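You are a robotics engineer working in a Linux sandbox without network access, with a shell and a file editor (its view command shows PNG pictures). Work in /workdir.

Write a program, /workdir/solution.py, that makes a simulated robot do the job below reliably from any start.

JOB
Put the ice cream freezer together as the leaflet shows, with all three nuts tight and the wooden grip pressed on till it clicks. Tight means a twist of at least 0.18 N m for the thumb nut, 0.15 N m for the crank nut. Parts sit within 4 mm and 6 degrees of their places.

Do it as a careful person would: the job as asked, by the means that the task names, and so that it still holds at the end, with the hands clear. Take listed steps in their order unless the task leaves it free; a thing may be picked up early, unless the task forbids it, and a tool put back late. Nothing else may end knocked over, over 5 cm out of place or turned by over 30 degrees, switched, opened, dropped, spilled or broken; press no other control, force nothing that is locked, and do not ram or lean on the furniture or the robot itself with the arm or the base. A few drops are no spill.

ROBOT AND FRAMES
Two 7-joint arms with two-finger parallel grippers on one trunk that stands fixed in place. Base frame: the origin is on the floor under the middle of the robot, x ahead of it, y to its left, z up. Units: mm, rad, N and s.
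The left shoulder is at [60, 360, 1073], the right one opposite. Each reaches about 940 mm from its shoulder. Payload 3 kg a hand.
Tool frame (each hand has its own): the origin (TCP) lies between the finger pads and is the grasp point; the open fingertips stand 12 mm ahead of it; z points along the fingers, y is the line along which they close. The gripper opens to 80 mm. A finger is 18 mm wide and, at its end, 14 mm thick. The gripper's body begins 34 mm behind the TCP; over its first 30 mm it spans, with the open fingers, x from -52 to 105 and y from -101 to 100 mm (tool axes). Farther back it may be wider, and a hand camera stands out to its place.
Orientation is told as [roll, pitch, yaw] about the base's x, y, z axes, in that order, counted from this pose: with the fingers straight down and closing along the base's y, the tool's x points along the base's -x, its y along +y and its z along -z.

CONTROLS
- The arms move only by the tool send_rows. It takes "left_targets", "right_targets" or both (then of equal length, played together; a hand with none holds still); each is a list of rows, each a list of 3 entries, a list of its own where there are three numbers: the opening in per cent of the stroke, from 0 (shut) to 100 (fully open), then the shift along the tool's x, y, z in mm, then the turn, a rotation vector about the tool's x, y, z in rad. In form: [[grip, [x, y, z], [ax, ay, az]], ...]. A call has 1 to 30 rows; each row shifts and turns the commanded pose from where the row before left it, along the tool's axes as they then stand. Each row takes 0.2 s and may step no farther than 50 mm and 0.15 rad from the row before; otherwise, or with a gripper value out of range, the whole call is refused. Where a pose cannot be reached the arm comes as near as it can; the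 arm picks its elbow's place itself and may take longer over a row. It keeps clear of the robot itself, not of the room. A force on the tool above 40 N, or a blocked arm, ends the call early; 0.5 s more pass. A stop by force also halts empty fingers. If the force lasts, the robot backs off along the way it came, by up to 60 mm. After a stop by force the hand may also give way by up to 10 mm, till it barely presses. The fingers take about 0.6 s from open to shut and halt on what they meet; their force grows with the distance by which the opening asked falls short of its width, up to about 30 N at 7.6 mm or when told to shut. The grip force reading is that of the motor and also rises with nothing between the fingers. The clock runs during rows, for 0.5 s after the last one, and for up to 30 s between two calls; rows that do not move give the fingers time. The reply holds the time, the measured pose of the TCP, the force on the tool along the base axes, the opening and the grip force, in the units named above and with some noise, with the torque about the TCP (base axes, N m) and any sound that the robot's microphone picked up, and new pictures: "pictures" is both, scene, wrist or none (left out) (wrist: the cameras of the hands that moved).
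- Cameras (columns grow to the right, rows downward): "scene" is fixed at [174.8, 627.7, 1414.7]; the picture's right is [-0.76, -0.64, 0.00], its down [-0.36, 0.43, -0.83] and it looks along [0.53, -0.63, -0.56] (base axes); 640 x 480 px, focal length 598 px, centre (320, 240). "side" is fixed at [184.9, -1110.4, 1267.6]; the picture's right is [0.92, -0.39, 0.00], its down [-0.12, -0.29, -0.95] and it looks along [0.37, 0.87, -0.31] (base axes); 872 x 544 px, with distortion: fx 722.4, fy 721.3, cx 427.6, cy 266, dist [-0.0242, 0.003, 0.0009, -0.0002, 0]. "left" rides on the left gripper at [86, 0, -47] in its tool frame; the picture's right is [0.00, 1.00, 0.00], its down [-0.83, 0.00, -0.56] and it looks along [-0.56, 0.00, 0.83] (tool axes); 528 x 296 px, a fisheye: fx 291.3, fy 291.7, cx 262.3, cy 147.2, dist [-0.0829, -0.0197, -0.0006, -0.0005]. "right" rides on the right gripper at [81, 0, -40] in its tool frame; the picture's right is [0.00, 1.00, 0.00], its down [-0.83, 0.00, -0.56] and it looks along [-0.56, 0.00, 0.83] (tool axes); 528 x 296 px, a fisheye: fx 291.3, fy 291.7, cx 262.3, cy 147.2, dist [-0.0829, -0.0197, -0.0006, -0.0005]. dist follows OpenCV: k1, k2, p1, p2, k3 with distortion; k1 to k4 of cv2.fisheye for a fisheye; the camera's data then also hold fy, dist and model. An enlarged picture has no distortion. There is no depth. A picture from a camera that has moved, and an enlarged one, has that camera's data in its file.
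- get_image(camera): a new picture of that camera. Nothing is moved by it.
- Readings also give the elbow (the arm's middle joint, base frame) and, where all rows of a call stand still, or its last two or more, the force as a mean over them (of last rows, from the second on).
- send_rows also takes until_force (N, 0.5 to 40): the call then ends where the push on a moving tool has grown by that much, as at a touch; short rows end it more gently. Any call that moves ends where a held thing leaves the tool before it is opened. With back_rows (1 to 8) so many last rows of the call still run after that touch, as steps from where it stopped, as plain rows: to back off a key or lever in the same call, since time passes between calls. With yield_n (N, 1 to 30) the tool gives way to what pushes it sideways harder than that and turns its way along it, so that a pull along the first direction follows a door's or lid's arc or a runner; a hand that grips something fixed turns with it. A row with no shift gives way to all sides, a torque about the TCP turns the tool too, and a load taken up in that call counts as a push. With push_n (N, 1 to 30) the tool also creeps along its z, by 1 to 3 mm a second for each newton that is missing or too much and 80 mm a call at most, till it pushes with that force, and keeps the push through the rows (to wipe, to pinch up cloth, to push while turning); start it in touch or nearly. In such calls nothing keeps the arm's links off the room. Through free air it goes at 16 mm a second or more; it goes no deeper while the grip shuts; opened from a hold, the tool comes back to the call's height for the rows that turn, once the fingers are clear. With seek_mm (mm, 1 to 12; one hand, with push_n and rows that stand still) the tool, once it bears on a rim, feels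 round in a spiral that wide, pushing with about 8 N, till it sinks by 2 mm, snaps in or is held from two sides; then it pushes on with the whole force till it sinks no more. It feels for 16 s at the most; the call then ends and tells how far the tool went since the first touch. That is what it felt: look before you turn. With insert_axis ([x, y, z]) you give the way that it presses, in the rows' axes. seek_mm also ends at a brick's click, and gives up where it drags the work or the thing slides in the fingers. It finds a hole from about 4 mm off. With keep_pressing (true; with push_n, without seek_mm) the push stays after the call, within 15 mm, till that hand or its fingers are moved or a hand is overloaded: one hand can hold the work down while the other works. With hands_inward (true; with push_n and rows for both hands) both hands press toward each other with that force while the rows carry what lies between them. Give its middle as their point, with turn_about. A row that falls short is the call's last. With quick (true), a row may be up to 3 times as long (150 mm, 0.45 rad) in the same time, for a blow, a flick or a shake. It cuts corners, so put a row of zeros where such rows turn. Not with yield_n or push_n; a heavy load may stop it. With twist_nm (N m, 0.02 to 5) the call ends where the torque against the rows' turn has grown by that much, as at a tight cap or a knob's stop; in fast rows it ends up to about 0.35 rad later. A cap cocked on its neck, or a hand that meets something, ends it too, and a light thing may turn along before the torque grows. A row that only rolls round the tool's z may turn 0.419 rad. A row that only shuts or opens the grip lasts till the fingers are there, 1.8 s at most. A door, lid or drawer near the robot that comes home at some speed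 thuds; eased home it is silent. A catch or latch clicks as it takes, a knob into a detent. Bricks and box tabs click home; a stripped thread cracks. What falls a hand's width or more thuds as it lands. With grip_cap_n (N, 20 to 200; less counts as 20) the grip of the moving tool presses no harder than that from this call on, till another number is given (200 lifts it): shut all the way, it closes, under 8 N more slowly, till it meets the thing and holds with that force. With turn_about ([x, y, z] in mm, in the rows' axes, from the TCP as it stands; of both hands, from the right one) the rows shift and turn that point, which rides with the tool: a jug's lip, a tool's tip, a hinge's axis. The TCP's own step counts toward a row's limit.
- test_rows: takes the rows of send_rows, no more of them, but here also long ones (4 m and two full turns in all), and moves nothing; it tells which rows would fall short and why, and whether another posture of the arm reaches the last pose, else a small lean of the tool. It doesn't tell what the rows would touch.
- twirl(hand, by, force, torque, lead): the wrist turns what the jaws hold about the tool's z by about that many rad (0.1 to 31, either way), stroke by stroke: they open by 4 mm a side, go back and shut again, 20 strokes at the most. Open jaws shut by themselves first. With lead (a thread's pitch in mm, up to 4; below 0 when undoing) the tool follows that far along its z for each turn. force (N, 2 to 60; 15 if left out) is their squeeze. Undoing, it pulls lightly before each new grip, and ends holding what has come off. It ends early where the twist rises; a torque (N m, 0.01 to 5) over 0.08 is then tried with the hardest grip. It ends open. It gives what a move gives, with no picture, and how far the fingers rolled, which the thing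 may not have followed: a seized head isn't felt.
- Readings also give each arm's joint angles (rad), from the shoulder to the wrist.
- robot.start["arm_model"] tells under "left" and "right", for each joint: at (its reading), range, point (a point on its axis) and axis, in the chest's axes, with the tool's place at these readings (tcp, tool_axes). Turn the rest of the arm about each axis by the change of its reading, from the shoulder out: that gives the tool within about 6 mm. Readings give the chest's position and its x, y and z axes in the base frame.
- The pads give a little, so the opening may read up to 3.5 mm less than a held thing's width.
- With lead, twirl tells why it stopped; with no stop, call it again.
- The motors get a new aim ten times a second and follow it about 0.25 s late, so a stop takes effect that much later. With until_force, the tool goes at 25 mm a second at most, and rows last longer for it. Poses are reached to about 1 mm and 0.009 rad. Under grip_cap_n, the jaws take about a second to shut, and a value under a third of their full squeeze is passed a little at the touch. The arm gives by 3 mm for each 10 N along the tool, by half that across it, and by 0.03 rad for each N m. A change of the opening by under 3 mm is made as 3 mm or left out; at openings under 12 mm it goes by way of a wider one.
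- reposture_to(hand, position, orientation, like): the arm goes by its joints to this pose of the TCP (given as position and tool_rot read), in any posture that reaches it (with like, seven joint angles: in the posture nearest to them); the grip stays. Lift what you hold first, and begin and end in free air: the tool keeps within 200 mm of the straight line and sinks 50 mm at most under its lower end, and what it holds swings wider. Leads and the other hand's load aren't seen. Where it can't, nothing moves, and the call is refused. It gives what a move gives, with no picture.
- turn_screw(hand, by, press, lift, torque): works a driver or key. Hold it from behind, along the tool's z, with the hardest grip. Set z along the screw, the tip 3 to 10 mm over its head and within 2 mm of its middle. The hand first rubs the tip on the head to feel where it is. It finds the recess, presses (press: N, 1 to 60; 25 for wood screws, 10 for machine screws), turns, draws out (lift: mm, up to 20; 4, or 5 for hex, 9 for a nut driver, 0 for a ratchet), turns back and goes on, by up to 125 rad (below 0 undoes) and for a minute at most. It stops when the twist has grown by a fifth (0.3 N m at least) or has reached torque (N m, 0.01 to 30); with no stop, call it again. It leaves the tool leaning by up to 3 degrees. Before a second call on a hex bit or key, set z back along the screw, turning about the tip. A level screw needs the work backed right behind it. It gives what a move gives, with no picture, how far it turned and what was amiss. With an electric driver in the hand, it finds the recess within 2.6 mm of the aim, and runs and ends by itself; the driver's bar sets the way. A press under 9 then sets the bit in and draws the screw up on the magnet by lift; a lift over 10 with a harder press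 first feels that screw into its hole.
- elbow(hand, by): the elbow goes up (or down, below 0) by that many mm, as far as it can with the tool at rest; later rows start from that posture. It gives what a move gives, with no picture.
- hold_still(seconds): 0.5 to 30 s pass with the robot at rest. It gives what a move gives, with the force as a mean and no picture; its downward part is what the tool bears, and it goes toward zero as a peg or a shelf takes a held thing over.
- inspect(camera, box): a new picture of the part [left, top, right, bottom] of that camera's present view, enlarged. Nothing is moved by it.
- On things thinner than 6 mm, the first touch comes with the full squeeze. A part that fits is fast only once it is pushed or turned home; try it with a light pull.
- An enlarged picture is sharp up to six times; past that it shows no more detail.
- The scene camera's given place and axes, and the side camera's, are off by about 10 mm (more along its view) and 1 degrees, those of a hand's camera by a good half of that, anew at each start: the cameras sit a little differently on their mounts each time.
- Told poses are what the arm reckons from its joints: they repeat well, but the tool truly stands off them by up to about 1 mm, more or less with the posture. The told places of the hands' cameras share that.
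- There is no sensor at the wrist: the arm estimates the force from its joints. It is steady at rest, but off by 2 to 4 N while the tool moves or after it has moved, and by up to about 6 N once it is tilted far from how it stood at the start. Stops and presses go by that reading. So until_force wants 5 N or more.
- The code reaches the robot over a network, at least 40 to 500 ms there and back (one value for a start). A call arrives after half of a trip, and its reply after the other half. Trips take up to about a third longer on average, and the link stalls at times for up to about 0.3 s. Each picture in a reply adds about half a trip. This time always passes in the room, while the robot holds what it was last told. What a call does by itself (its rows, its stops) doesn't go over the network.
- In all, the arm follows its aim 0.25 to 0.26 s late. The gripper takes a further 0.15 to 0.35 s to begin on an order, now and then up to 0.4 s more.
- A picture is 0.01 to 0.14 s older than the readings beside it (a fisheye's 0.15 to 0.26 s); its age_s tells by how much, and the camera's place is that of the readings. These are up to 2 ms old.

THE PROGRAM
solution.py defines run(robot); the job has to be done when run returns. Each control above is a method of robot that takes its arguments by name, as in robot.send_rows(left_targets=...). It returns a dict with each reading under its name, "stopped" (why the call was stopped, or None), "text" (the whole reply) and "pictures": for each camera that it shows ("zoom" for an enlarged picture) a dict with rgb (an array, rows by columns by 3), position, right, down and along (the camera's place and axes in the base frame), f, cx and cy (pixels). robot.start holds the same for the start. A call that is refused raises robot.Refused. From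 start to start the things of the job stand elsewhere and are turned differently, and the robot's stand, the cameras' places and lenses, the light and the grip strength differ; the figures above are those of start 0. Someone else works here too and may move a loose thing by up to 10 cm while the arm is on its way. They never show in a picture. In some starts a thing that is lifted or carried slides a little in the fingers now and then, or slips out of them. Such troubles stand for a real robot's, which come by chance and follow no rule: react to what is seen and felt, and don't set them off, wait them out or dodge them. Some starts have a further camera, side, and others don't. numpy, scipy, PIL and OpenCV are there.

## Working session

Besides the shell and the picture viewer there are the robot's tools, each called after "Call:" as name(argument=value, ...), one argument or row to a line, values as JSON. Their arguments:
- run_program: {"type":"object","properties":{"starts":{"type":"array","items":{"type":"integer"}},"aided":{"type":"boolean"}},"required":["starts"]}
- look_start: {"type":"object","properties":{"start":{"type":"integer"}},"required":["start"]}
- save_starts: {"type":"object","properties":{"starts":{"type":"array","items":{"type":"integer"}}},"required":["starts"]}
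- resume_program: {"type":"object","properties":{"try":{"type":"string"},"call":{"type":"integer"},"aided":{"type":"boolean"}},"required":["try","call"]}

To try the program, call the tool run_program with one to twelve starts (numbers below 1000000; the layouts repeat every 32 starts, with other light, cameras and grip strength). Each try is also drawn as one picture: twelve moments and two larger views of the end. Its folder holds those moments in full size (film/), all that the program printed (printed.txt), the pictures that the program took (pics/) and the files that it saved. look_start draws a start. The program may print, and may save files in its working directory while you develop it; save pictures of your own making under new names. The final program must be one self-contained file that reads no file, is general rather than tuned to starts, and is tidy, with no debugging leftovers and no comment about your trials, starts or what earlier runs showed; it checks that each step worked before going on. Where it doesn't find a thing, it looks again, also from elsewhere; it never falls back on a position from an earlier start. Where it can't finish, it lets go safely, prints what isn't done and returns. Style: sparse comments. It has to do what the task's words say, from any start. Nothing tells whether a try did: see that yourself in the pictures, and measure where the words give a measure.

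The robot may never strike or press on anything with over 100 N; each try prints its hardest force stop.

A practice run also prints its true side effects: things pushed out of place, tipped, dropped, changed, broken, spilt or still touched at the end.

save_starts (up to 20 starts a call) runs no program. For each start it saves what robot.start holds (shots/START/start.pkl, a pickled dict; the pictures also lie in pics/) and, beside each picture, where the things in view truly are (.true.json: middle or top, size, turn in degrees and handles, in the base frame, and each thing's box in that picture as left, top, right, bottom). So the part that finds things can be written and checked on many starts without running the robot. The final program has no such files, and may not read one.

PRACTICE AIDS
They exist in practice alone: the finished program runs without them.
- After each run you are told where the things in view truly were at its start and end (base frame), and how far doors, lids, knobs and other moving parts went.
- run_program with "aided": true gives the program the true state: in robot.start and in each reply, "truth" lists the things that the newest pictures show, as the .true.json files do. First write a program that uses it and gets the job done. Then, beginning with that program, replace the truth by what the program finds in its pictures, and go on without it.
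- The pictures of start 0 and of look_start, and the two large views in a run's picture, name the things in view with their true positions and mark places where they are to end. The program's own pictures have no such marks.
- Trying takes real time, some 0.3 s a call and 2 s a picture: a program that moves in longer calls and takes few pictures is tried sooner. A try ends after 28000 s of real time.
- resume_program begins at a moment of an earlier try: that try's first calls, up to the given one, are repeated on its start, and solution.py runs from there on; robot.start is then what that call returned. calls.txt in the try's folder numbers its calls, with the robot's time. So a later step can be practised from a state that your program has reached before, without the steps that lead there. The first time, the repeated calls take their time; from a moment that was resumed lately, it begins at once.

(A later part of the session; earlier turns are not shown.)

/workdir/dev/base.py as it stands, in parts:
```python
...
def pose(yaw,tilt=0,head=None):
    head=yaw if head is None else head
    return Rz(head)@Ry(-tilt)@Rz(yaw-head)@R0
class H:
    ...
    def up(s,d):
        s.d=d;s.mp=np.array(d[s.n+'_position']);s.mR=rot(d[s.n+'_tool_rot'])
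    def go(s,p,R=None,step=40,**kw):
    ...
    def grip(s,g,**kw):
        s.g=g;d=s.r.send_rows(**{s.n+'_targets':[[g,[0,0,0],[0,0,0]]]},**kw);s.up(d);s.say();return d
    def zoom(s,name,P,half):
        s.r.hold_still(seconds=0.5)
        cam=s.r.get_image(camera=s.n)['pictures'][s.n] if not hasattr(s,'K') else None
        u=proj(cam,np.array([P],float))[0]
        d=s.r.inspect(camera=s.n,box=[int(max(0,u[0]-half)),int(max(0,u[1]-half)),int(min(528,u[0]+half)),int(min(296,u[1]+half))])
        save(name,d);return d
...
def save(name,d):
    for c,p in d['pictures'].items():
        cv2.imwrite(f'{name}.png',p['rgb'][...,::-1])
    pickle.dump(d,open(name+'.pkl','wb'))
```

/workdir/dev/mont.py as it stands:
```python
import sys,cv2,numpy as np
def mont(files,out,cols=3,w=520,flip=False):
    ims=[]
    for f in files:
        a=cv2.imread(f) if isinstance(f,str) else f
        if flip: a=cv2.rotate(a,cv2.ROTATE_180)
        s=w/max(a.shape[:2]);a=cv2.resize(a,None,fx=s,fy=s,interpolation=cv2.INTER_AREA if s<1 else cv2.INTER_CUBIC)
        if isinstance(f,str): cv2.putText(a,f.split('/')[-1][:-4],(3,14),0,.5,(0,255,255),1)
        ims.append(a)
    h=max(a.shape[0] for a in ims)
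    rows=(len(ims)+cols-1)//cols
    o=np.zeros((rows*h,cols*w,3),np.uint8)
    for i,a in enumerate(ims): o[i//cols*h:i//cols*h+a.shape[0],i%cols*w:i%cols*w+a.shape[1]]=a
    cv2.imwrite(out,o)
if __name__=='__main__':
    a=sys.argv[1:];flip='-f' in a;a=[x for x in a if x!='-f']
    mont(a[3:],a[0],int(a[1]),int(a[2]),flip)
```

View /tmp/a.png

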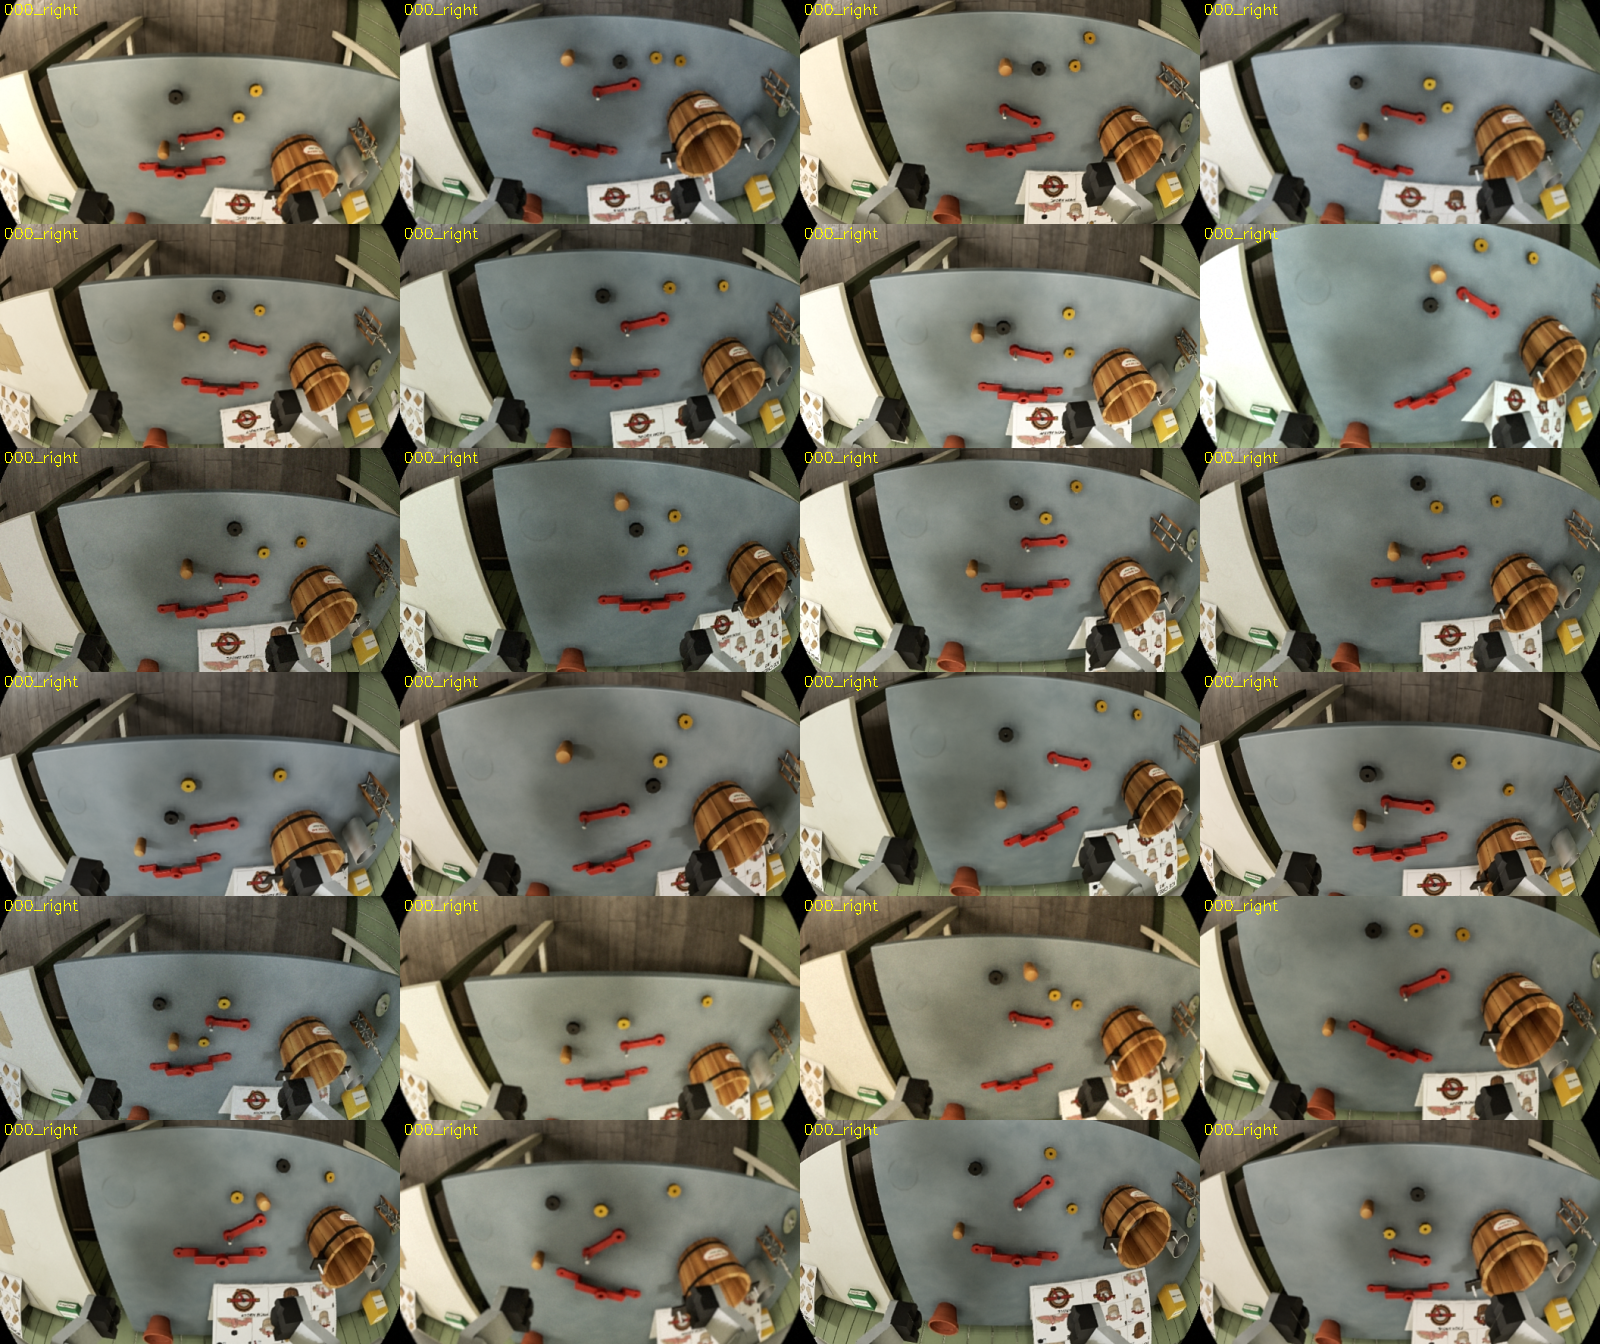

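```bash
cd /workdir; cat dev/base.py > solution.py; cat >> solution.py <<'E'
def run(robot):
    L=H(robot,'left');R=H(robot,'right')
    def fing(h,tag):
        for g in (100,50,0):
            h.grip(g); robot.hold_still(seconds=.5)
            save(f'{tag}_f{g}',robot.inspect(camera=h.n,box=[100 if g==100 else 180,200,424 if g==100 else 344,296]))
        h.grip(100)
    fing(L,'L');fing(R,'R')
    k=0
    for p,P in [([700,60,1050],pose(0,0.6)),([720,-20,1020],pose(0.5,0.4)),([720,200,1020],pose(-0.6,0.3)),([700,100,1050],pose(-1.2,0.2,0)),([760,60,1020],pose(0,0.0)),([760,200,1020],pose(-1.57,0.0)),([680,31,1010],pose(-3.14,0.6,0))]:
        L.go(p,P);L.zoom(f'Lt{k}',[783,31,860],130);k+=1
    L.go([600,250,1050],pose(-1.5));L.go([600,300,1050],pose(0))
    k=0
    for p,P,t,h in [([620,-250,1000],pose(0,0.3),[760,-250,760],100),([760,-260,880],pose(0,0),[780,-255,760],150),([760,-300,880],pose(1.0,0),[780,-255,760],150),([740,-260,900],pose(2.,0.2,0),[780,-255,760],150),([700,-260,880],pose(3.14,0.6,0),[780,-255,760],150),([700,-231,830],pose(3.14,0.6,0),[748,-231,760],100),([520,-165,800],pose(3.14,0.6,0),[616,-165,750],50),([520,-341,800],pose(3.14,0.6,0),[610,-341,750],50),([600,-305,840],pose(3.14,0.6,0),[682,-305,780],50),([680,-20,1010],pose(3.14,0.6,0),[783,31,860],140),([680,-80,1010],pose(1.6,0.3,0),[783,31,860],140),([680,-80,1010],pose(0.4,0.3,0),[783,31,860],140)]:
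        if k==9: R.go([600,-305,1010])
        R.go(p,P);R.zoom(f'Rt{k}',t,h);k+=1
    R.go([560,-330,1000],pose(0,0.5))
    R.go([500,-330,830],pose(0,0.6))
    R.zoom('Rs0',[610,-341,748],30)
    R.zoom('Rs1',[682,-305,762],30)
    R.zoom('Rs2',[616,-165,748],30)
E
```

```text
(no output)
```

Call:
run_program(
  starts=[0],
  aided=true,
)

```text
start 0: the program ran to its end; ended at 98 s after 110 calls; force stops 0; side effects: none; picture: runs/006_start0/film.png
truly, at the start (base frame, mm): freezer tub middle [783.0, 31.0, 820.0], turned -91.0 degrees; cream can middle [790.0, 232.0, 799.0], turned -93.0 degrees; dasher middle [628.0, 168.0, 831.0], turned -90.0 degrees; can lid middle [793.0, 349.0, 754.0], turned -67.0 degrees; bridge middle [799.0, -265.0, 761.0], turned -90.0 degrees; crank arm middle [748.0, -231.0, 759.0], turned -89.0 degrees; thumb nut middle [616.0, -165.0, 748.0], turned 25.0 degrees; thumb nut middle [580.0, -217.0, 748.0], turned -18.0 degrees; crank nut middle [610.0, -341.0, 748.0], turned 4.0 degrees; wooden grip middle [682.0, -305.0, 762.0], turned -26.0 degrees
truly, at the end (base frame, mm): freezer tub middle [783.0, 31.0, 820.0], turned -91.0 degrees; cream can middle [790.0, 232.0, 799.0], turned -93.0 degrees; dasher middle [628.0, 168.0, 831.0], turned -90.0 degrees; can lid middle [793.0, 349.0, 754.0], turned -67.0 degrees; bridge middle [799.0, -265.0, 761.0], turned -90.0 degrees; crank arm middle [748.0, -231.0, 759.0], turned -89.0 degrees; thumb nut middle [616.0, -165.0, 748.0], turned 25.0 degrees; thumb nut middle [580.0, -217.0, 748.0], turned -18.0 degrees; crank nut middle [610.0, -341.0, 748.0], turned 4.0 degrees; wooden grip middle [682.0, -305.0, 762.0], turned -26.0 degrees
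0.17, -0.02, 0.1] o 80.1 0.1 None []
left 29.0 [700.1, 100.4, 1050.3] [0.189, -0.072, -1.206] F [0.3, -2.5, 0.6] M [0.26, 0.09, 0.06] o 80.1 0.1 None []
left 33.4 [760.9, 60.2, 1021.1] [0.006, -0.002, -0.002] F [-1.7, -0.4, 1.1] M [0.09, -0.13, 0.06] o 80.1 0.2 None []
left 37.6 [760.5, 199.9, 1020.6] [0.0, -0.002, -1.573] F [-0.8, 0.2, 0.8] M [0.07, 0.0, 0.15] o 80.1 0.1 None []
left 41.9 [679.8, 31.3, 1010.8] [-0.001, 0.602, -3.14] F [-0.3, -1.0, 2.2] M [0.23, 0.18, -0.04] o 80.1 0.1 None []
left 46.4 [600.1, 249.7, 1050.8] [0.005, 0.002, -1.499] F [-1.8, -2.1, 1.4] M [0.23, -0.24, 0.07] o 80.1 0.0 None []
left 49.2 [600.2, 300.8, 1051.0] [0.003, -0.002, 0.004] F [-0.5, -1.6, -0.5] M [0.2, -0.01, 0.07] o 80.1 0.2 None []
right 50.7 [620.2, -249.7, 999.9] [0.002, -0.293, 0.0] F [-0.2, -0.6, -2.3] M [-0.16, -0.18, -0.03] o 79.8 0.1 None []
right 53.6 [759.7, -260.1, 881.2] [0.001, 0.002, 0.004] F [-1.5, -1.4, -1.1] M [0.04, -0.16, -0.09] o 79.8 0.0 None []
right 57.1 [760.3, -300.6, 879.9] [-0.004, 0.002, 0.998] F [0.0, 0.0, -1.4] M [-0.08, 0.06, -0.03] o 79.8 0.0 None []
right 60.5 [740.8, -260.7, 899.9] [-0.182, 0.087, 1.995] F [0.1, -0.6, -1.6] M [0.01, 0.06, -0.03] o 79.8 0.1 None []
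right 64.2 [700.7, -259.8, 880.7] [0.005, 0.602, -3.138] F [-0.2, -0.2, -3.5] M [0.06, -0.28, -0.2] o 79.8 0.0 None []
right 66.4 [700.6, -231.7, 831.0] [0.003, 0.602, 3.14] F [0.2, -0.2, -1.6] M [0.02, -0.2, -0.14] o 79.8 0.0 None []
right 69.3 [520.1, -165.2, 800.3] [0.003, 0.602, 3.14] F [-0.5, -0.1, -2.3] M [0.04, -0.3, -0.28] o 79.8 0.1 None []
right 72.4 [520.3, -341.2, 801.1] [0.0, 0.6, 3.142] F [0.2, 0.7, -1.1] M [-0.09, -0.14, -0.31] o 79.8 0.0 None []
right 74.9 [600.8, -306.2, 840.7] [0.0, 0.597, 3.142] F [-0.9, 0.7, -1.2] M [-0.1, -0.17, -0.18] o 79.8 0.1 None []
right 78.0 [600.5, -305.5, 1010.5] [-0.003, 0.6, 3.14] F [0.2, 0.3, -2.9] M [-0.07, -0.19, -0.3] o 79.8 0.0 None []
right 80.1 [680.4, -21.0, 1010.6] [0.002, 0.599, 3.14] F [0.3, 0.2, -1.0] M [-0.08, -0.05, -0.14] o 79.8 0.0 None []
right 84.4 [680.4, -81.4, 1011.3] [-0.302, 0.009, 1.597] F [0.2, 0.6, -2.2] M [-0.17, -0.12, -0.06] o 79.8 0.0 None []
right 88.0 [680.3, -81.1, 1011.0] [-0.121, -0.277, 0.417] F [-0.8, -0.6, -1.8] M [0.0, -0.17, -0.05] o 79.8 0.0 None []
right 91.3 [559.9, -330.9, 1000.8] [0.0, -0.504, 0.004] F [-0.7, 0.1, -2.2] M [-0.09, -0.21, -0.12] o 79.8 0.1 None []
right 94.2 [501.2, -331.3, 831.0] [-0.002, -0.604, 0.002] F [-0.5, 0.5, -1.3] M [-0.05, -0.19, -0.2] o 79.8 0.0 None []
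```

```bash
cd /workdir/runs/006_start0; python3 ../../dev/mont.py /tmp/a.png 3 528 L_f100.png L_f50.png L_f0.png R_f100.png R_f50.png R_f0.png;  python3 ../../dev/mont.py /tmp/b.png 4 380 Rt?.png Rt10.png Rt11.png Rs?.png Lt5.png
```

```text
(no output)
```

View /tmp/a.png

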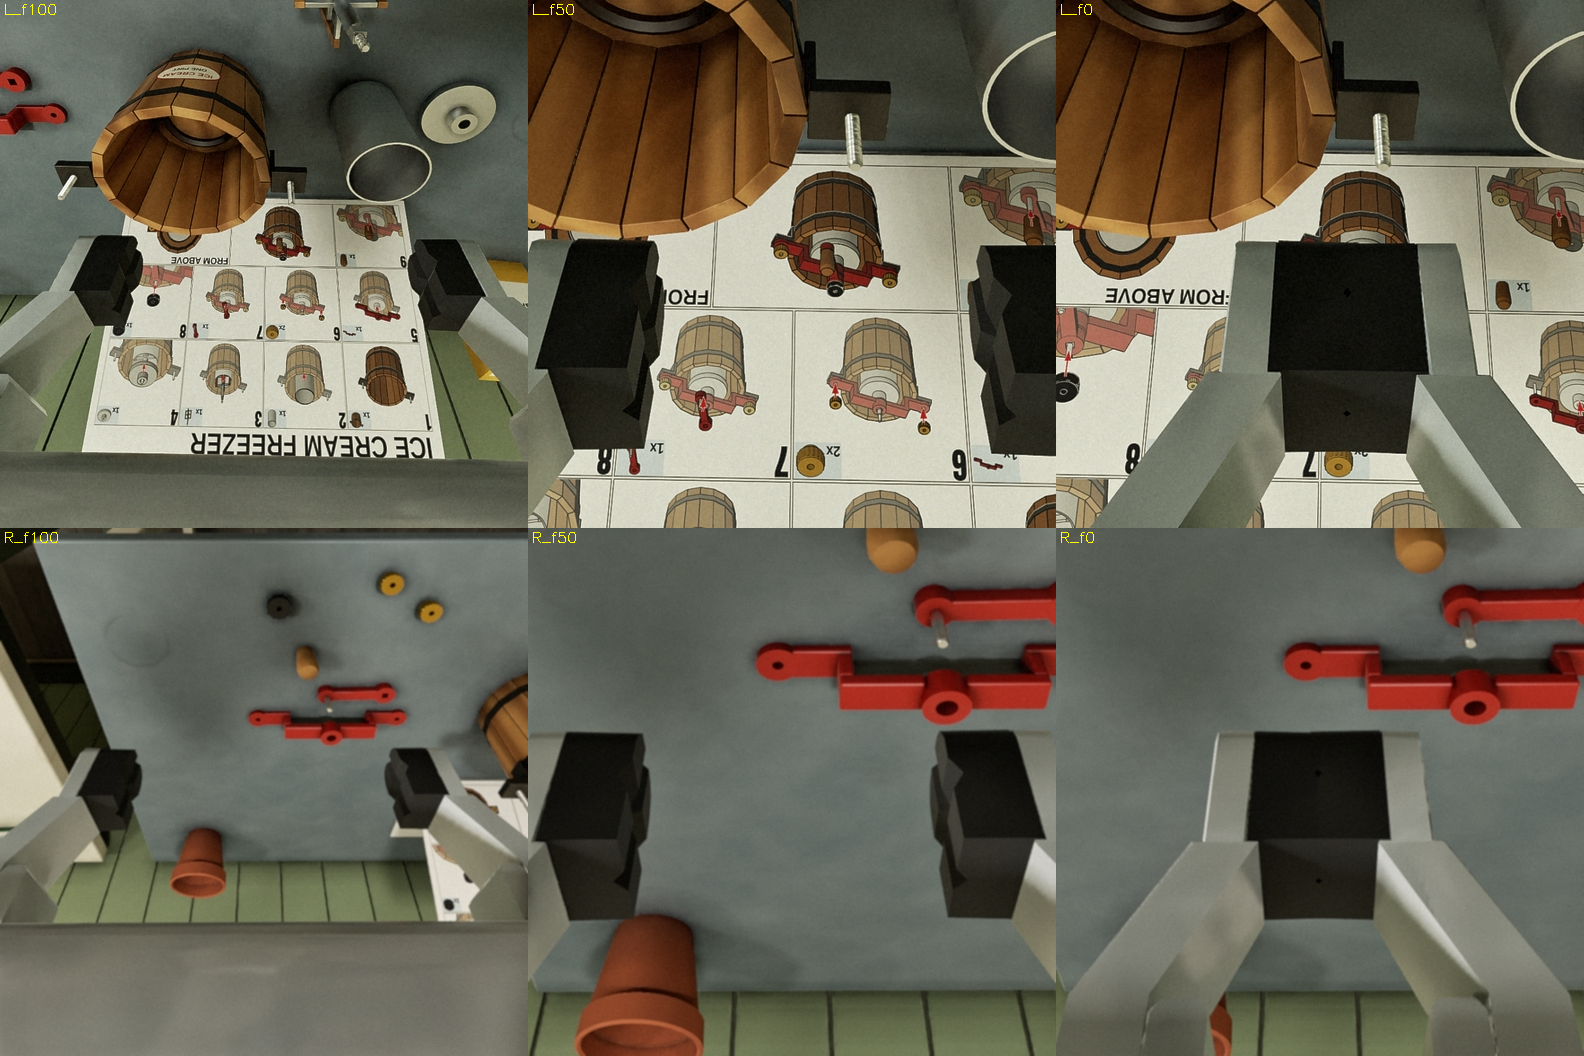

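View /tmp/b.png

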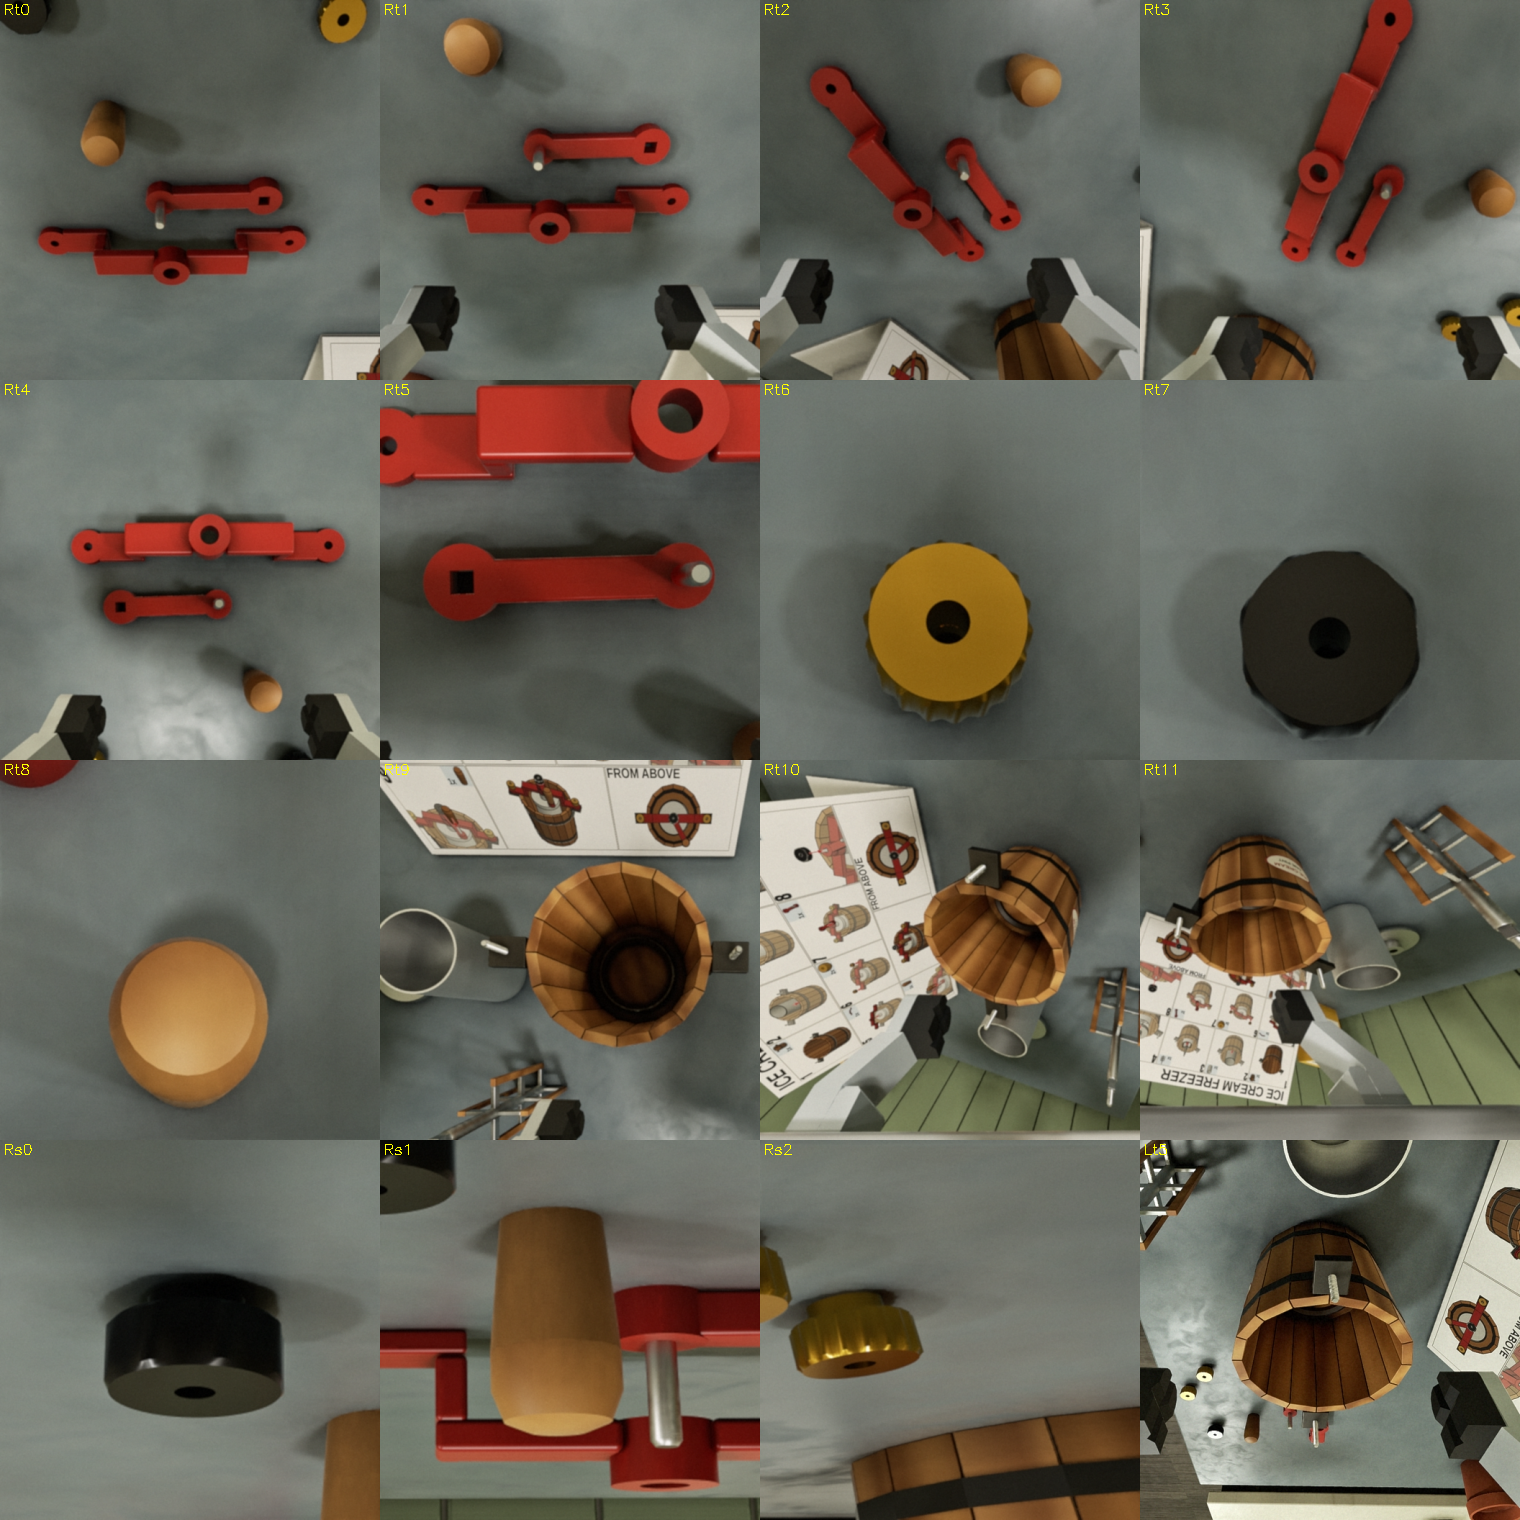

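```bash
cd /workdir; cat > dev/vis0.py <<'E'
import numpy as np, cv2, pickle
from scipy.spatial.transform import Rotation as Rot
from scipy.optimize import least_squares
R0=np.diag([-1.,1,-1])
def rot(rpy): return Rot.from_euler('xyz',rpy).as_matrix()@R0
def frame(R=np.eye(3),p=(0,0,0)):
    T=np.eye(4);T[:3,:3]=R;T[:3,3]=p;return T
def twist(x): return frame(Rot.from_rotvec(x[3:6]).as_matrix(),x[:3])
def upright(x,y,z,yaw): return twist([x,y,z,0,0,yaw])
def ap(T,P): return P@T[:3,:3].T+T[:3,3]
inv=np.linalg.inv
class Solid:
    def __init__(s,planes,pts,dirs,void=None,barrel=None):
        s.planes,s.pts,s.dirs,s.void,s.barrel=planes,pts,dirs,void,barrel
def lines(segs,n):
    P=[];D=[]
    for a,b in segs:
        a=np.array(a,float);b=np.array(b,float);t=((np.arange(n)+.5)/n)[:,None]
        P.append(a+t*(b-a));D.append(np.tile((b-a)/np.linalg.norm(b-a),(n,1)))
    return np.vstack(P),np.vstack(D)
def circle(x,y,z,r,n):
    a=(np.arange(n)+.5)*2*np.pi/n
    return np.c_[x+r*np.cos(a),y+r*np.sin(a),np.full(n,z)],np.c_[-np.sin(a),np.cos(a),np.zeros(n)]
def cone_planes(x,y,z0,z1,r0,r1,n):
    a=(np.arange(n)+.5)*2*np.pi/n;c=np.cos(np.pi/n);k=c*(r1-r0)/(z1-z0)
    N=np.c_[np.cos(a),np.sin(a),np.full(n,-k)];d=N@[x,y,z0]+c*r0
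    return np.vstack([np.c_[N,d]/np.hypot(1,k),[[0,0,1,z1],[0,0,-1,-z0]]])
def cyl(x,y,z0,z1,r0,r1=None,hole=0,n=32,ends=(1,1),hz=None):
    r1=r0 if r1 is None else r1
    E=[circle(x,y,z,r,n) for z,r,e in ((z0,r0,ends[0]),(z1,r1,ends[1])) if e]
    if hole: E.append(circle(x,y,z1,hole,n))
    if not E: E=[(np.zeros((0,3)),np.zeros((0,3)))]
    return Solid(cone_planes(x,y,z0,z1,r0,r1,24),np.vstack([e[0] for e in E]),np.vstack([e[1] for e in E]),cone_planes(x,y,z0-1,z1+1,hole,hole,24) if hole else None,(x,y,z0,z1,r0,r1))
def box(x0,x1,y0,y1,z0,z1,n=6):
    S=[((x0,y,z),(x1,y,z)) for y in(y0,y1) for z in (z0,z1)]+[((x,y0,z),(x,y1,z)) for x in(x0,x1) for z in (z0,z1)]+[((x,y,z0),(x,y,z1)) for x in(x0,x1) for y in (y0,y1)]
    return Solid(np.array([[1,0,0,x1],[-1,0,0,-x0],[0,1,0,y1],[0,-1,0,-y0],[0,0,1,z1],[0,0,-1,-z0]],float),*lines(S,n))
def ngon(z,r,n=16):
    a=np.arange(n+1)*2*np.pi/n;V=np.c_[r*np.cos(a),r*np.sin(a),np.full(n+1,z)]
    return list(zip(V[:-1],V[1:]))
def marks(segs,n): return Solid(None,*lines(segs,n))
def span(pl,P,C,pad):
    a=(C-P)@pl[:,:3].T;b=pl[:,3]+pad-P@pl[:,:3].T
    t=b/np.where(abs(a)<1e-9,1e-9,a)
    return np.where(a<=-1e-9,t,0).max(1).clip(0),np.where(a>-1e-9,t,1).min(1)
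def hidden(solids,P,C):
    h=np.zeros(len(P),bool)
    for s in solids:
        if s.planes is None: continue
        lo,hi=span(s.planes,P,C,-.15);m=hi>lo
        if s.void is not None:
            a,b=span(s.void,P,C,.35);m&=~((a<=lo)&(b>=hi))
        h|=m
    return h
def outline(solids,C):
    P=[s.pts for s in solids];D=[s.dirs for s in solids]
    for s in solids:
        if s.barrel:
            x,y,z0,z1,r0,r1=s.barrel;k=(r1-r0)/(z1-z0)
            d=np.hypot(C[0]-x,C[1]-y);w=np.arccos(np.clip((r0+k*(C[2]-z0))/d,-1,1));a=np.arctan2(C[1]-y,C[0]-x)
            p,t=lines([((x+r0*np.cos(b),y+r0*np.sin(b),z0),(x+r1*np.cos(b),y+r1*np.sin(b),z1)) for b in (a-w,a+w)],8)
            if w<.05 or w>3.1: p=p+1e4
            P.append(p);D.append(t)
    return np.vstack(P),np.vstack(D)
class Shot:
    def __init__(s,f,hand):
        d=pickle.load(open(f+'.pkl','rb'));c=d['pictures']['zoom'];s.c=c;s.name=f;s.hand=hand;s.d=d
        s.T=frame(np.array([c['right'],c['down'],c['along']]).T,c['position'])
        u,_,vt=np.linalg.svd(s.T[:3,:3]);s.T[:3,:3]=u@vt
        s.rgb=c['rgb'];s.im=cv2.GaussianBlur(np.sqrt(c['rgb'].astype(np.float32)+8),(0,0),.8)
    def proj(s,P,T):
        v=ap(inv(T),P);return v[:,:2]/v[:,2:]*s.c['f']+[s.c['cx'],s.c['cy']]
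    def find(s,u,n,w):
        off=np.arange(-w-1,w+1.01,.5,dtype=np.float32);t=np.c_[-n[:,1],n[:,0]];pr=0
        for k in(-1.5,0,1.5):
            q=((u+k*t)[:,None]+off[None,:,None]*n[:,None]).astype(np.float32)-SHIFT
            pr=pr+cv2.remap(s.im,q[...,0],q[...,1],cv2.INTER_LINEAR)/3
        g=np.linalg.norm(pr[:,2:]-pr[:,:-2],axis=2);off=off[1:-1]
        pk=(g[:,1:-1]>=g[:,2:])&(g[:,1:-1]>g[:,:-2])
        sc=np.where(pk,np.sqrt(g[:,1:-1])*np.exp(-(off[1:-1]/w)**2),0);j=sc.argmax(1)+1;i=np.arange(len(u))
        a,b,c=g[i,j-1],g[i,j],g[i,j+1]
        return off[j]+.25*(a-c)/np.minimum(a-2*b+c,-1e-6),b*(sc.max(1)>0)
SHIFT=0.0
def joint(items,par,free,ws,verbose=True,sig={},fs=.5):
    # items: (shot, fn(par)->(solids,Tobj,Tcam))
    for w in ws:
        M=[]
        for sh,fn in items:
            so,To,Tc=fn(par);C=ap(inv(To),Tc[:3,3]);P,D=outline(so,C)
            u=sh.proj(ap(To,P),Tc);t=sh.proj(ap(To,P+.1*D),Tc)-u;L=np.linalg.norm(t,axis=1)+1e-12;n=np.c_[-t[:,1],t[:,0]]/L[:,None]
            H,W=sh.im.shape[:2]
            ok=~hidden(so,P,C)&(u.min(1)>w+3)&(u[:,0]<W-w-3)&(u[:,1]<H-w-3)&(L>.02)
            idx=np.where(ok)[0]
            if len(idx)==0: M.append((idx,np.zeros((0,2)),np.zeros((0,2)),np.zeros(0)));continue
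            o,g=sh.find(u[ok],n[ok],w);k=g>.2
            M.append((idx[k],(u[ok]+o[:,None]*n[ok])[k],n[ok][k],np.minimum(g[k],1)**.5))
        x0=np.array([par[k] for k in free],float)
        def res(x):
            p=dict(par);p.update(zip(free,x));r=[]
            for (sh,fn),(idx,q,n,wt) in zip(items,M):
                so,To,Tc=fn(p);P,D=outline(so,ap(inv(To),Tc[:3,3]))
                r.append(((sh.proj(ap(To,P[idx]),Tc)-q)*n).sum(1)*wt)
            r.append((x-x0)*.3)
            r.append([(p[k]-v[0])/v[1]*.3 for k,v in sig.items() for _ in range(10)])
            return np.concatenate(r)
        o=least_squares(res,x0,loss='cauchy',f_scale=max(fs,w/5),max_nfev=8,x_scale='jac');par=dict(par);par.update(zip(free,o.x))
        if verbose: print(w,len(o.fun),np.median(abs(o.fun)).round(2),end=' | ')
    if verbose: print('\n',{k:round(float(par[k]),3) for k in free})
    return par
def draw(sh,so,To,Tc,scale=1):
    im=cv2.resize(sh.rgb[...,::-1].copy(),None,fx=scale,fy=scale,interpolation=cv2.INTER_CUBIC);C=ap(inv(To),Tc[:3,3]);P,D=outline(so,C)
    u=sh.proj(ap(To,P[~hidden(so,P,C)]),Tc)
    for q in u:
        if abs(q).max()<3000: cv2.circle(im,tuple(np.round(((q-SHIFT+.5)*scale-.5)*16).astype(int)),16,(0,255,0),-1,cv2.LINE_AA,4)
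    return im
E
cat > dev/cal0.py <<'E'
import sys;sys.path.insert(0,'/workdir/dev')
from vis0 import *
import glob,itertools
# feature based hand-eye for a first estimate
def handeye(shots):
    sift=cv2.SIFT_create(3000,contrastThreshold=.02);F=[sift.detectAndCompute(cv2.cvtColor(s.rgb,cv2.COLOR_RGB2GRAY),None) for s in shots]
    M=[]
    for i,j in itertools.combinations(range(len(shots)),2):
        if F[i][1] is None or F[j][1] is None or len(F[j][1])<2: continue
        m=[a for a,b in cv2.BFMatcher().knnMatch(F[i][1],F[j][1],k=2) if a.distance<.75*b.distance]
        if len(m)<8: continue
        def ray(s,k): return np.c_[(np.array(k)-[s.c['cx'],s.c['cy']])/s.c['f'],np.ones(len(k))]
        M.append((i,j,ray(shots[i],[F[i][0][a.queryIdx].pt for a in m]),ray(shots[j],[F[j][0][a.trainIdx].pt for a in m])))
    def res(x):
        X=twist(x);r=[]
        for i,j,a,b in M:
            A=shots[i].T@X;B=shots[j].T@X;a=a@A[:3,:3].T;b=b@B[:3,:3].T;t=B[:3,3]-A[:3,3]
            a/=np.linalg.norm(a,axis=1)[:,None];b/=np.linalg.norm(b,axis=1)[:,None]
            na=np.cross(t,a);nb=np.cross(t,b)
            r.append(500*(na*b).sum(1)/np.sqrt((na**2).sum(1)+(nb**2).sum(1)))
        return np.concatenate(r)
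    x=np.zeros(6)
    for fs in(5,2,1,.5): o=least_squares(res,x,loss='cauchy',f_scale=fs,x_scale=[1,1,1,.003,.003,.003]);x=o.x
    print(len(o.fun),np.percentile(abs(o.fun),[25,50,75]),x.round(4));return x
d='/workdir/runs/006_start0/';e='/workdir/runs/005_start0/'
handeye([Shot(d+f'Lt{k}','left') for k in range(7)]+[Shot(e+n,'left') for n in('tub_top','dash_side','can_side')])
handeye([Shot(d+f'Rt{k}','right') for k in range(12)]+[Shot(e+n,'right') for n in('tub_side','ear_side','bridge_side')])
s=Shot(d+'Lt0','left');print(s.d.keys(),{k:v for k,v in s.c.items() if k!='rgb'});print(s.d['text'])
E
python3 dev/cal0.py
```

```text
2674 [ 0.31423251 18.12893364 88.25963618] [-1.7921e+00 -3.2525e+00 -3.3035e+00  2.3000e-03 -1.2700e-02 -5.8000e-03]
1762 [  0.67174455  44.54958895 155.98794165] [-1.03000e-02 -9.93600e-01 -2.14393e+01  8.30000e-03  4.00000e-03
  1.90000e-03]
dict_keys(['stopped', 'text', '1.55 times; it has an f, cx and cy of its own', 'truth', 'pictures']) {'position': array([ 601.7,   60.4, 1041.3]), 'right': array([-0.003 ,  1.    , -0.0024]), 'down': array([0.3675, 0.0033, 0.93  ]), 'along': array([ 0.93  ,  0.002 , -0.3675]), 'f': 450.5, 'cx': 350.8, 'cy': 409.3, 'age_s': 0.209}
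1.55 times; it has an f, cx and cy of its own
```

```bash
cd /workdir; cat > dev/dims1.py <<'E'
import sys;sys.path.insert(0,'/workdir/dev')
from vis0 import *
from mont import mont
d='/workdir/runs/006_start0/';e='/workdir/runs/005_start0/'
def tub(p):
    H=p['H']
    o=cone_planes(0,0,0,H,p['rb'],p['rt'],16);v=cone_planes(0,0,p['fl'],H+1,p['rb']-9,p['ri'],16)
    S=[Solid(o,*lines(ngon(H,p['rt'])+ngon(H,p['ri'])+ngon(0,p['rb']),3),v),
       marks([(a[0],b[0]) for a,b in zip(ngon(H,p['rt']),ngon(H,p['ri']))],1)]
    for s in(1,-1):
        S+=[box(*sorted([s*p['e0'],s*p['e1']]),-p['ew'],p['ew'],p['ez0'],p['ez1'],4),cyl(s*p['sx'],0,p['ez1'],p['st'],p['sr'],ends=(0,0))]
    return S
def cam(p,sh): return sh.T@twist(np.array([p[sh.hand[0]+str(i)] for i in range(6)])*[1,1,1,.01,.01,.01])
par=dict(H=140,rb=66,rt=84,ri=75,fl=10,e0=84,e1=117,ew=14,ez0=127,ez1=135,sx=102,st=159,sr=3,x=783,y=31,yaw=np.radians(-91))
par.update({h+str(i):0. for h in'lr' for i in range(6)})
par.update(l0=-1.8,l1=-3.2,l2=-3.3,l3=.23,l4=-1.27,l5=-.58)
shots=[Shot(d+f'Lt{k}','left') for k in range(7)]+[Shot(e+n,'left') for n in('tub_top','dash_side','can_side')]
fn=lambda sh:(lambda p:(tub(p),upright(p['x'],p['y'],740,p['yaw']),cam(p,sh)))
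it=[(s,fn(s)) for s in shots]
if __name__=='__main__':
    par=joint(it,par,['H','rb','rt','ri','x','y','yaw']+['l%d'%i for i in range(6)],[14,10,8])
    par=joint(it,par,['H','rb','rt','ri','x','y','yaw','e0','e1','ew','ez0','ez1','sx']+['l%d'%i for i in range(6)],[10,8,6,4,3])
    pickle.dump(par,open('/workdir/dev/par1.pkl','wb'))
    mont([draw(s,*f(par)) for s,f in it][:9],'/tmp/a.png',3,528)
E
time python3 dev/dims1.py
```

```text
14 1855 0.8 | 10 1966 0.53 | 8 1967 0.49 | 
 {'H': 134.819, 'rb': 65.879, 'rt': 83.948, 'ri': 74.179, 'x': 781.604, 'y': 31.29, 'yaw': -1.596, 'l0': -2.266, 'l1': -2.761, 'l2': -4.252, 'l3': 0.221, 'l4': -1.026, 'l5': -0.777}
10 1971 0.43 | 8 1963 0.41 | 6 1956 0.39 | 4 1940 0.36 | 3 1932 0.34 | 
 {'H': 134.63, 'rb': 65.657, 'rt': 83.756, 'ri': 74.024, 'x': 781.669, 'y': 31.31, 'yaw': -1.595, 'e0': 82.965, 'e1': 116.74, 'ew': 13.713, 'ez0': 127.496, 'ez1': 134.404, 'sx': 101.846, 'l0': -2.239, 'l1': -2.855, 'l2': -3.574, 'l3': 0.252, 'l4': -1.034, 'l5': -0.799}
real	0m15.304s
user	0m19.828s
sys	0m0.116s
```

View /tmp/a.png

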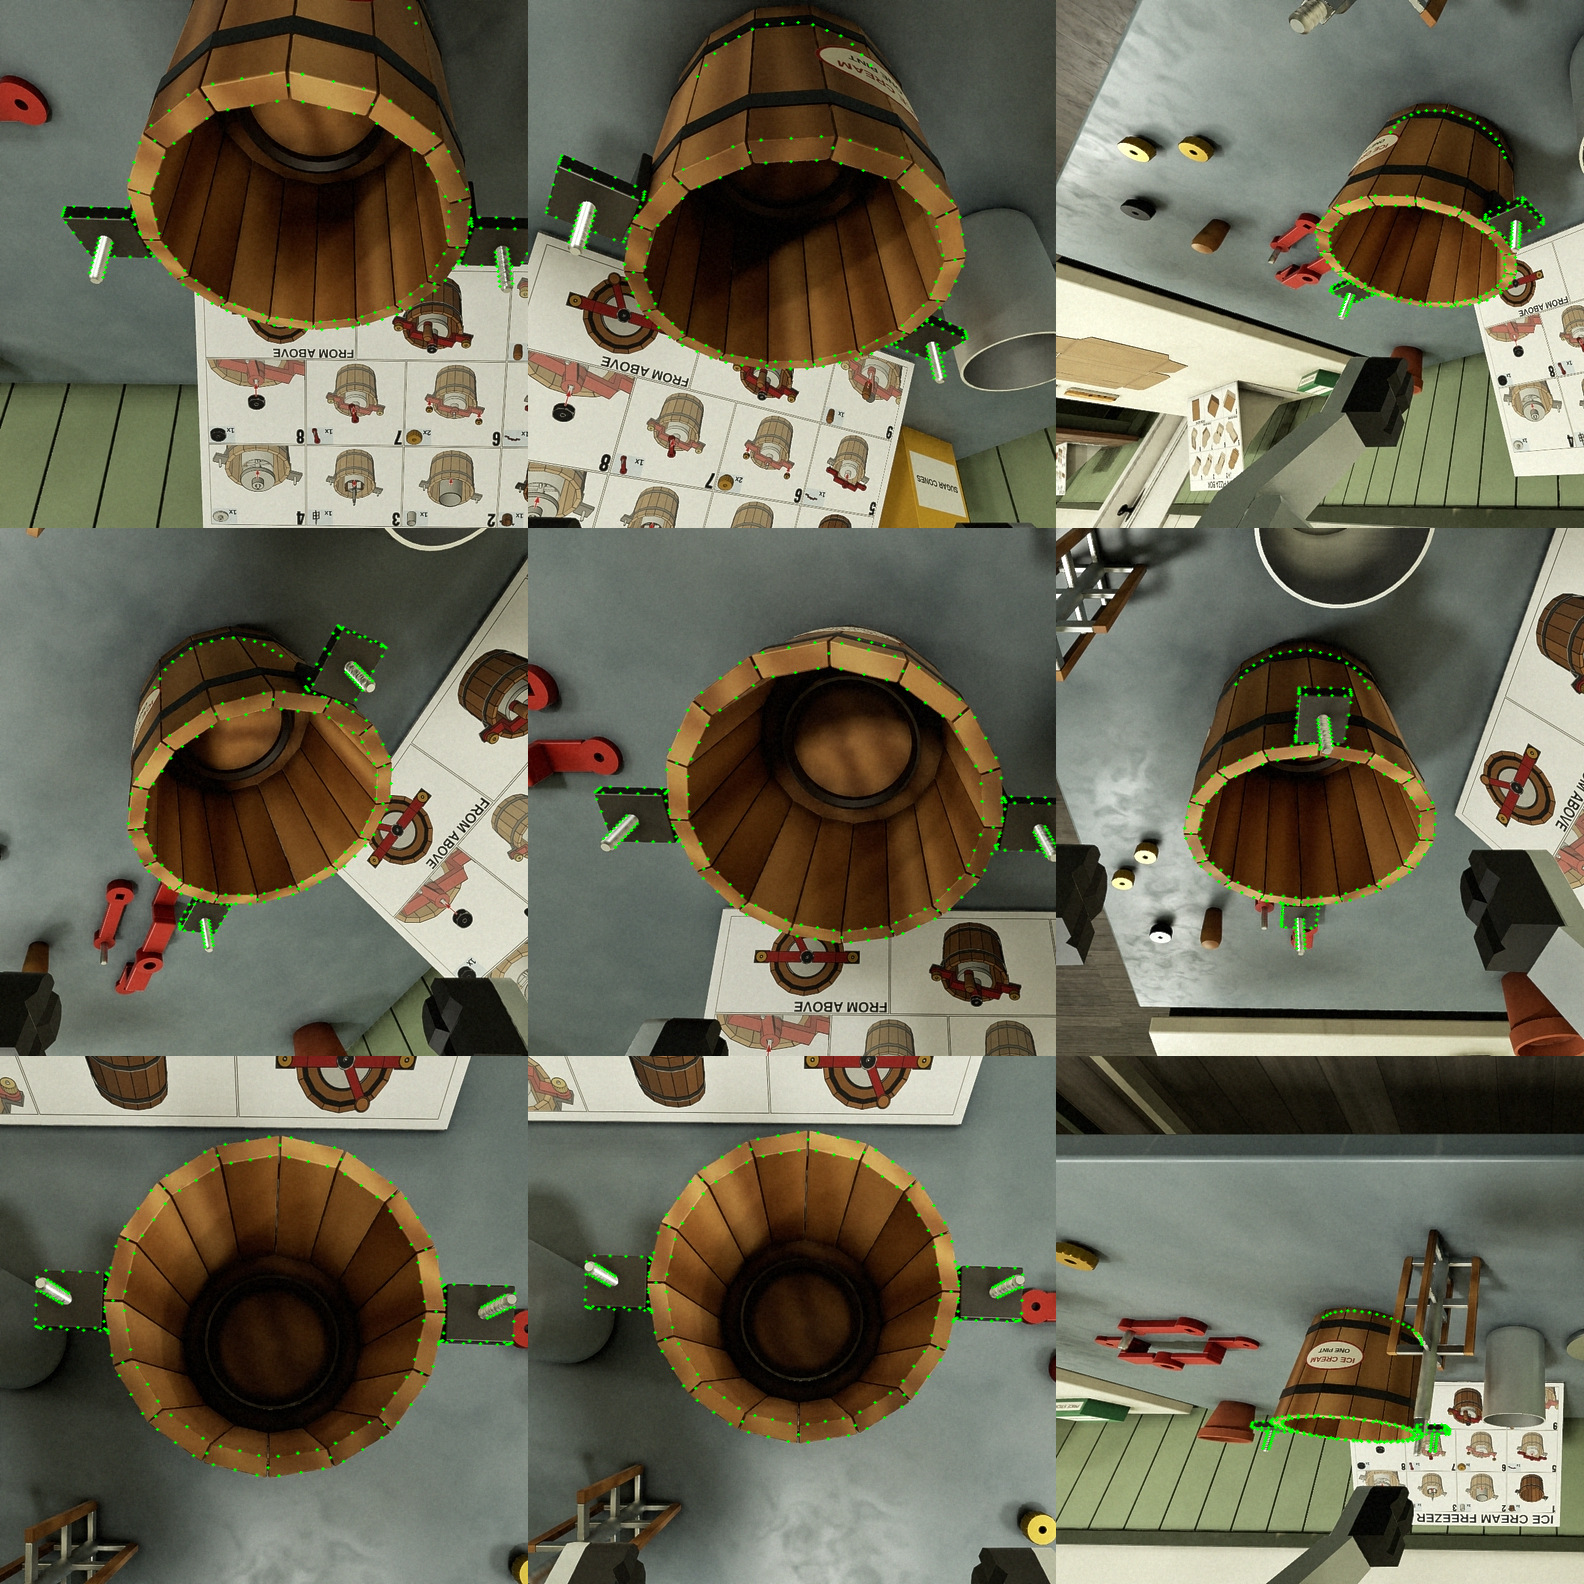

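```bash
cd /workdir; cat > dev/dims2.py <<'E'
import sys;sys.path.insert(0,'/workdir/dev')
from dims1 import *
par=pickle.load(open('/workdir/dev/par1.pkl','rb'))
Ls=shots;Rs=[Shot(d+f'Rt{k}','right') for k in range(12)]
def tub2(p):
    S=tub(p)
    r=lambda z:p['rb']+(p['rt']-p['rb'])*z/p['H']+p['ht']
    S+=[marks(sum([ngon(p[z],r(p[z])) for z in('h0','h1','h2','h3')],[]),2),cyl(0,0,p['fl'],p['rz'],p['ro'],hole=p['rn'],ends=(0,1)),Solid(None,*circle(0,0,p['fl']+.3,p['rn'],32))]
    return S
par.update(rb=71,ht=.7,h0=20,h1=32,h2=98,h3=110,fl=12,rz=22,ro=45,rn=43)
fn=lambda sh:(lambda p:(tub2(p),upright(p['x'],p['y'],740,p['yaw']),cam(p,sh)))
it=[(s,fn(s)) for s in Ls+[Shot(e+'tub_topz','left')]]
par=joint(it,par,['rb','h0','h1','h2','h3','fl','rz','ro','rn'],[14,10,8,5,3])
it2=[(s,fn(s)) for s in Rs[9:]+[Shot(e+'ear_side','right'),Shot(e+'tub_side','right')]]
par=joint(it2,par,['r%d'%i for i in range(6)],[20,14,10,8,5,3])
pickle.dump(par,open('/workdir/dev/par2.pkl','wb'))
mont([draw(s,*f(par)) for s,f in [it[i] for i in(0,4,10)]+[it2[i] for i in (0,2,3)]],'/tmp/a.png',3,440)
E
time python3 dev/dims2.py
```

```text
14 2765 0.59 | 10 2794 0.5 | 8 2808 0.45 | 5 2793 0.4 | 3 2738 0.36 | 
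 {'rb': 73.696, 'h0': 18.013, 'h1': 29.426, 'h2': 99.557, 'h3': 111.813, 'fl': 19.301, 'rz': 19.669, 'ro': 45.786, 'rn': 42.274}
20 1162 3.04 | 14 1183 1.33 | 10 1202 0.88 | 8 1201 0.78 | 5 1191 0.63 | 3 1156 0.57 | 
 {'r0': -0.973, 'r1': -0.318, 'r2': -21.988, 'r3': 0.866, 'r4': 0.999, 'r5': -0.486}
real	0m15.947s
user	0m18.945s
sys	0m0.148s
```

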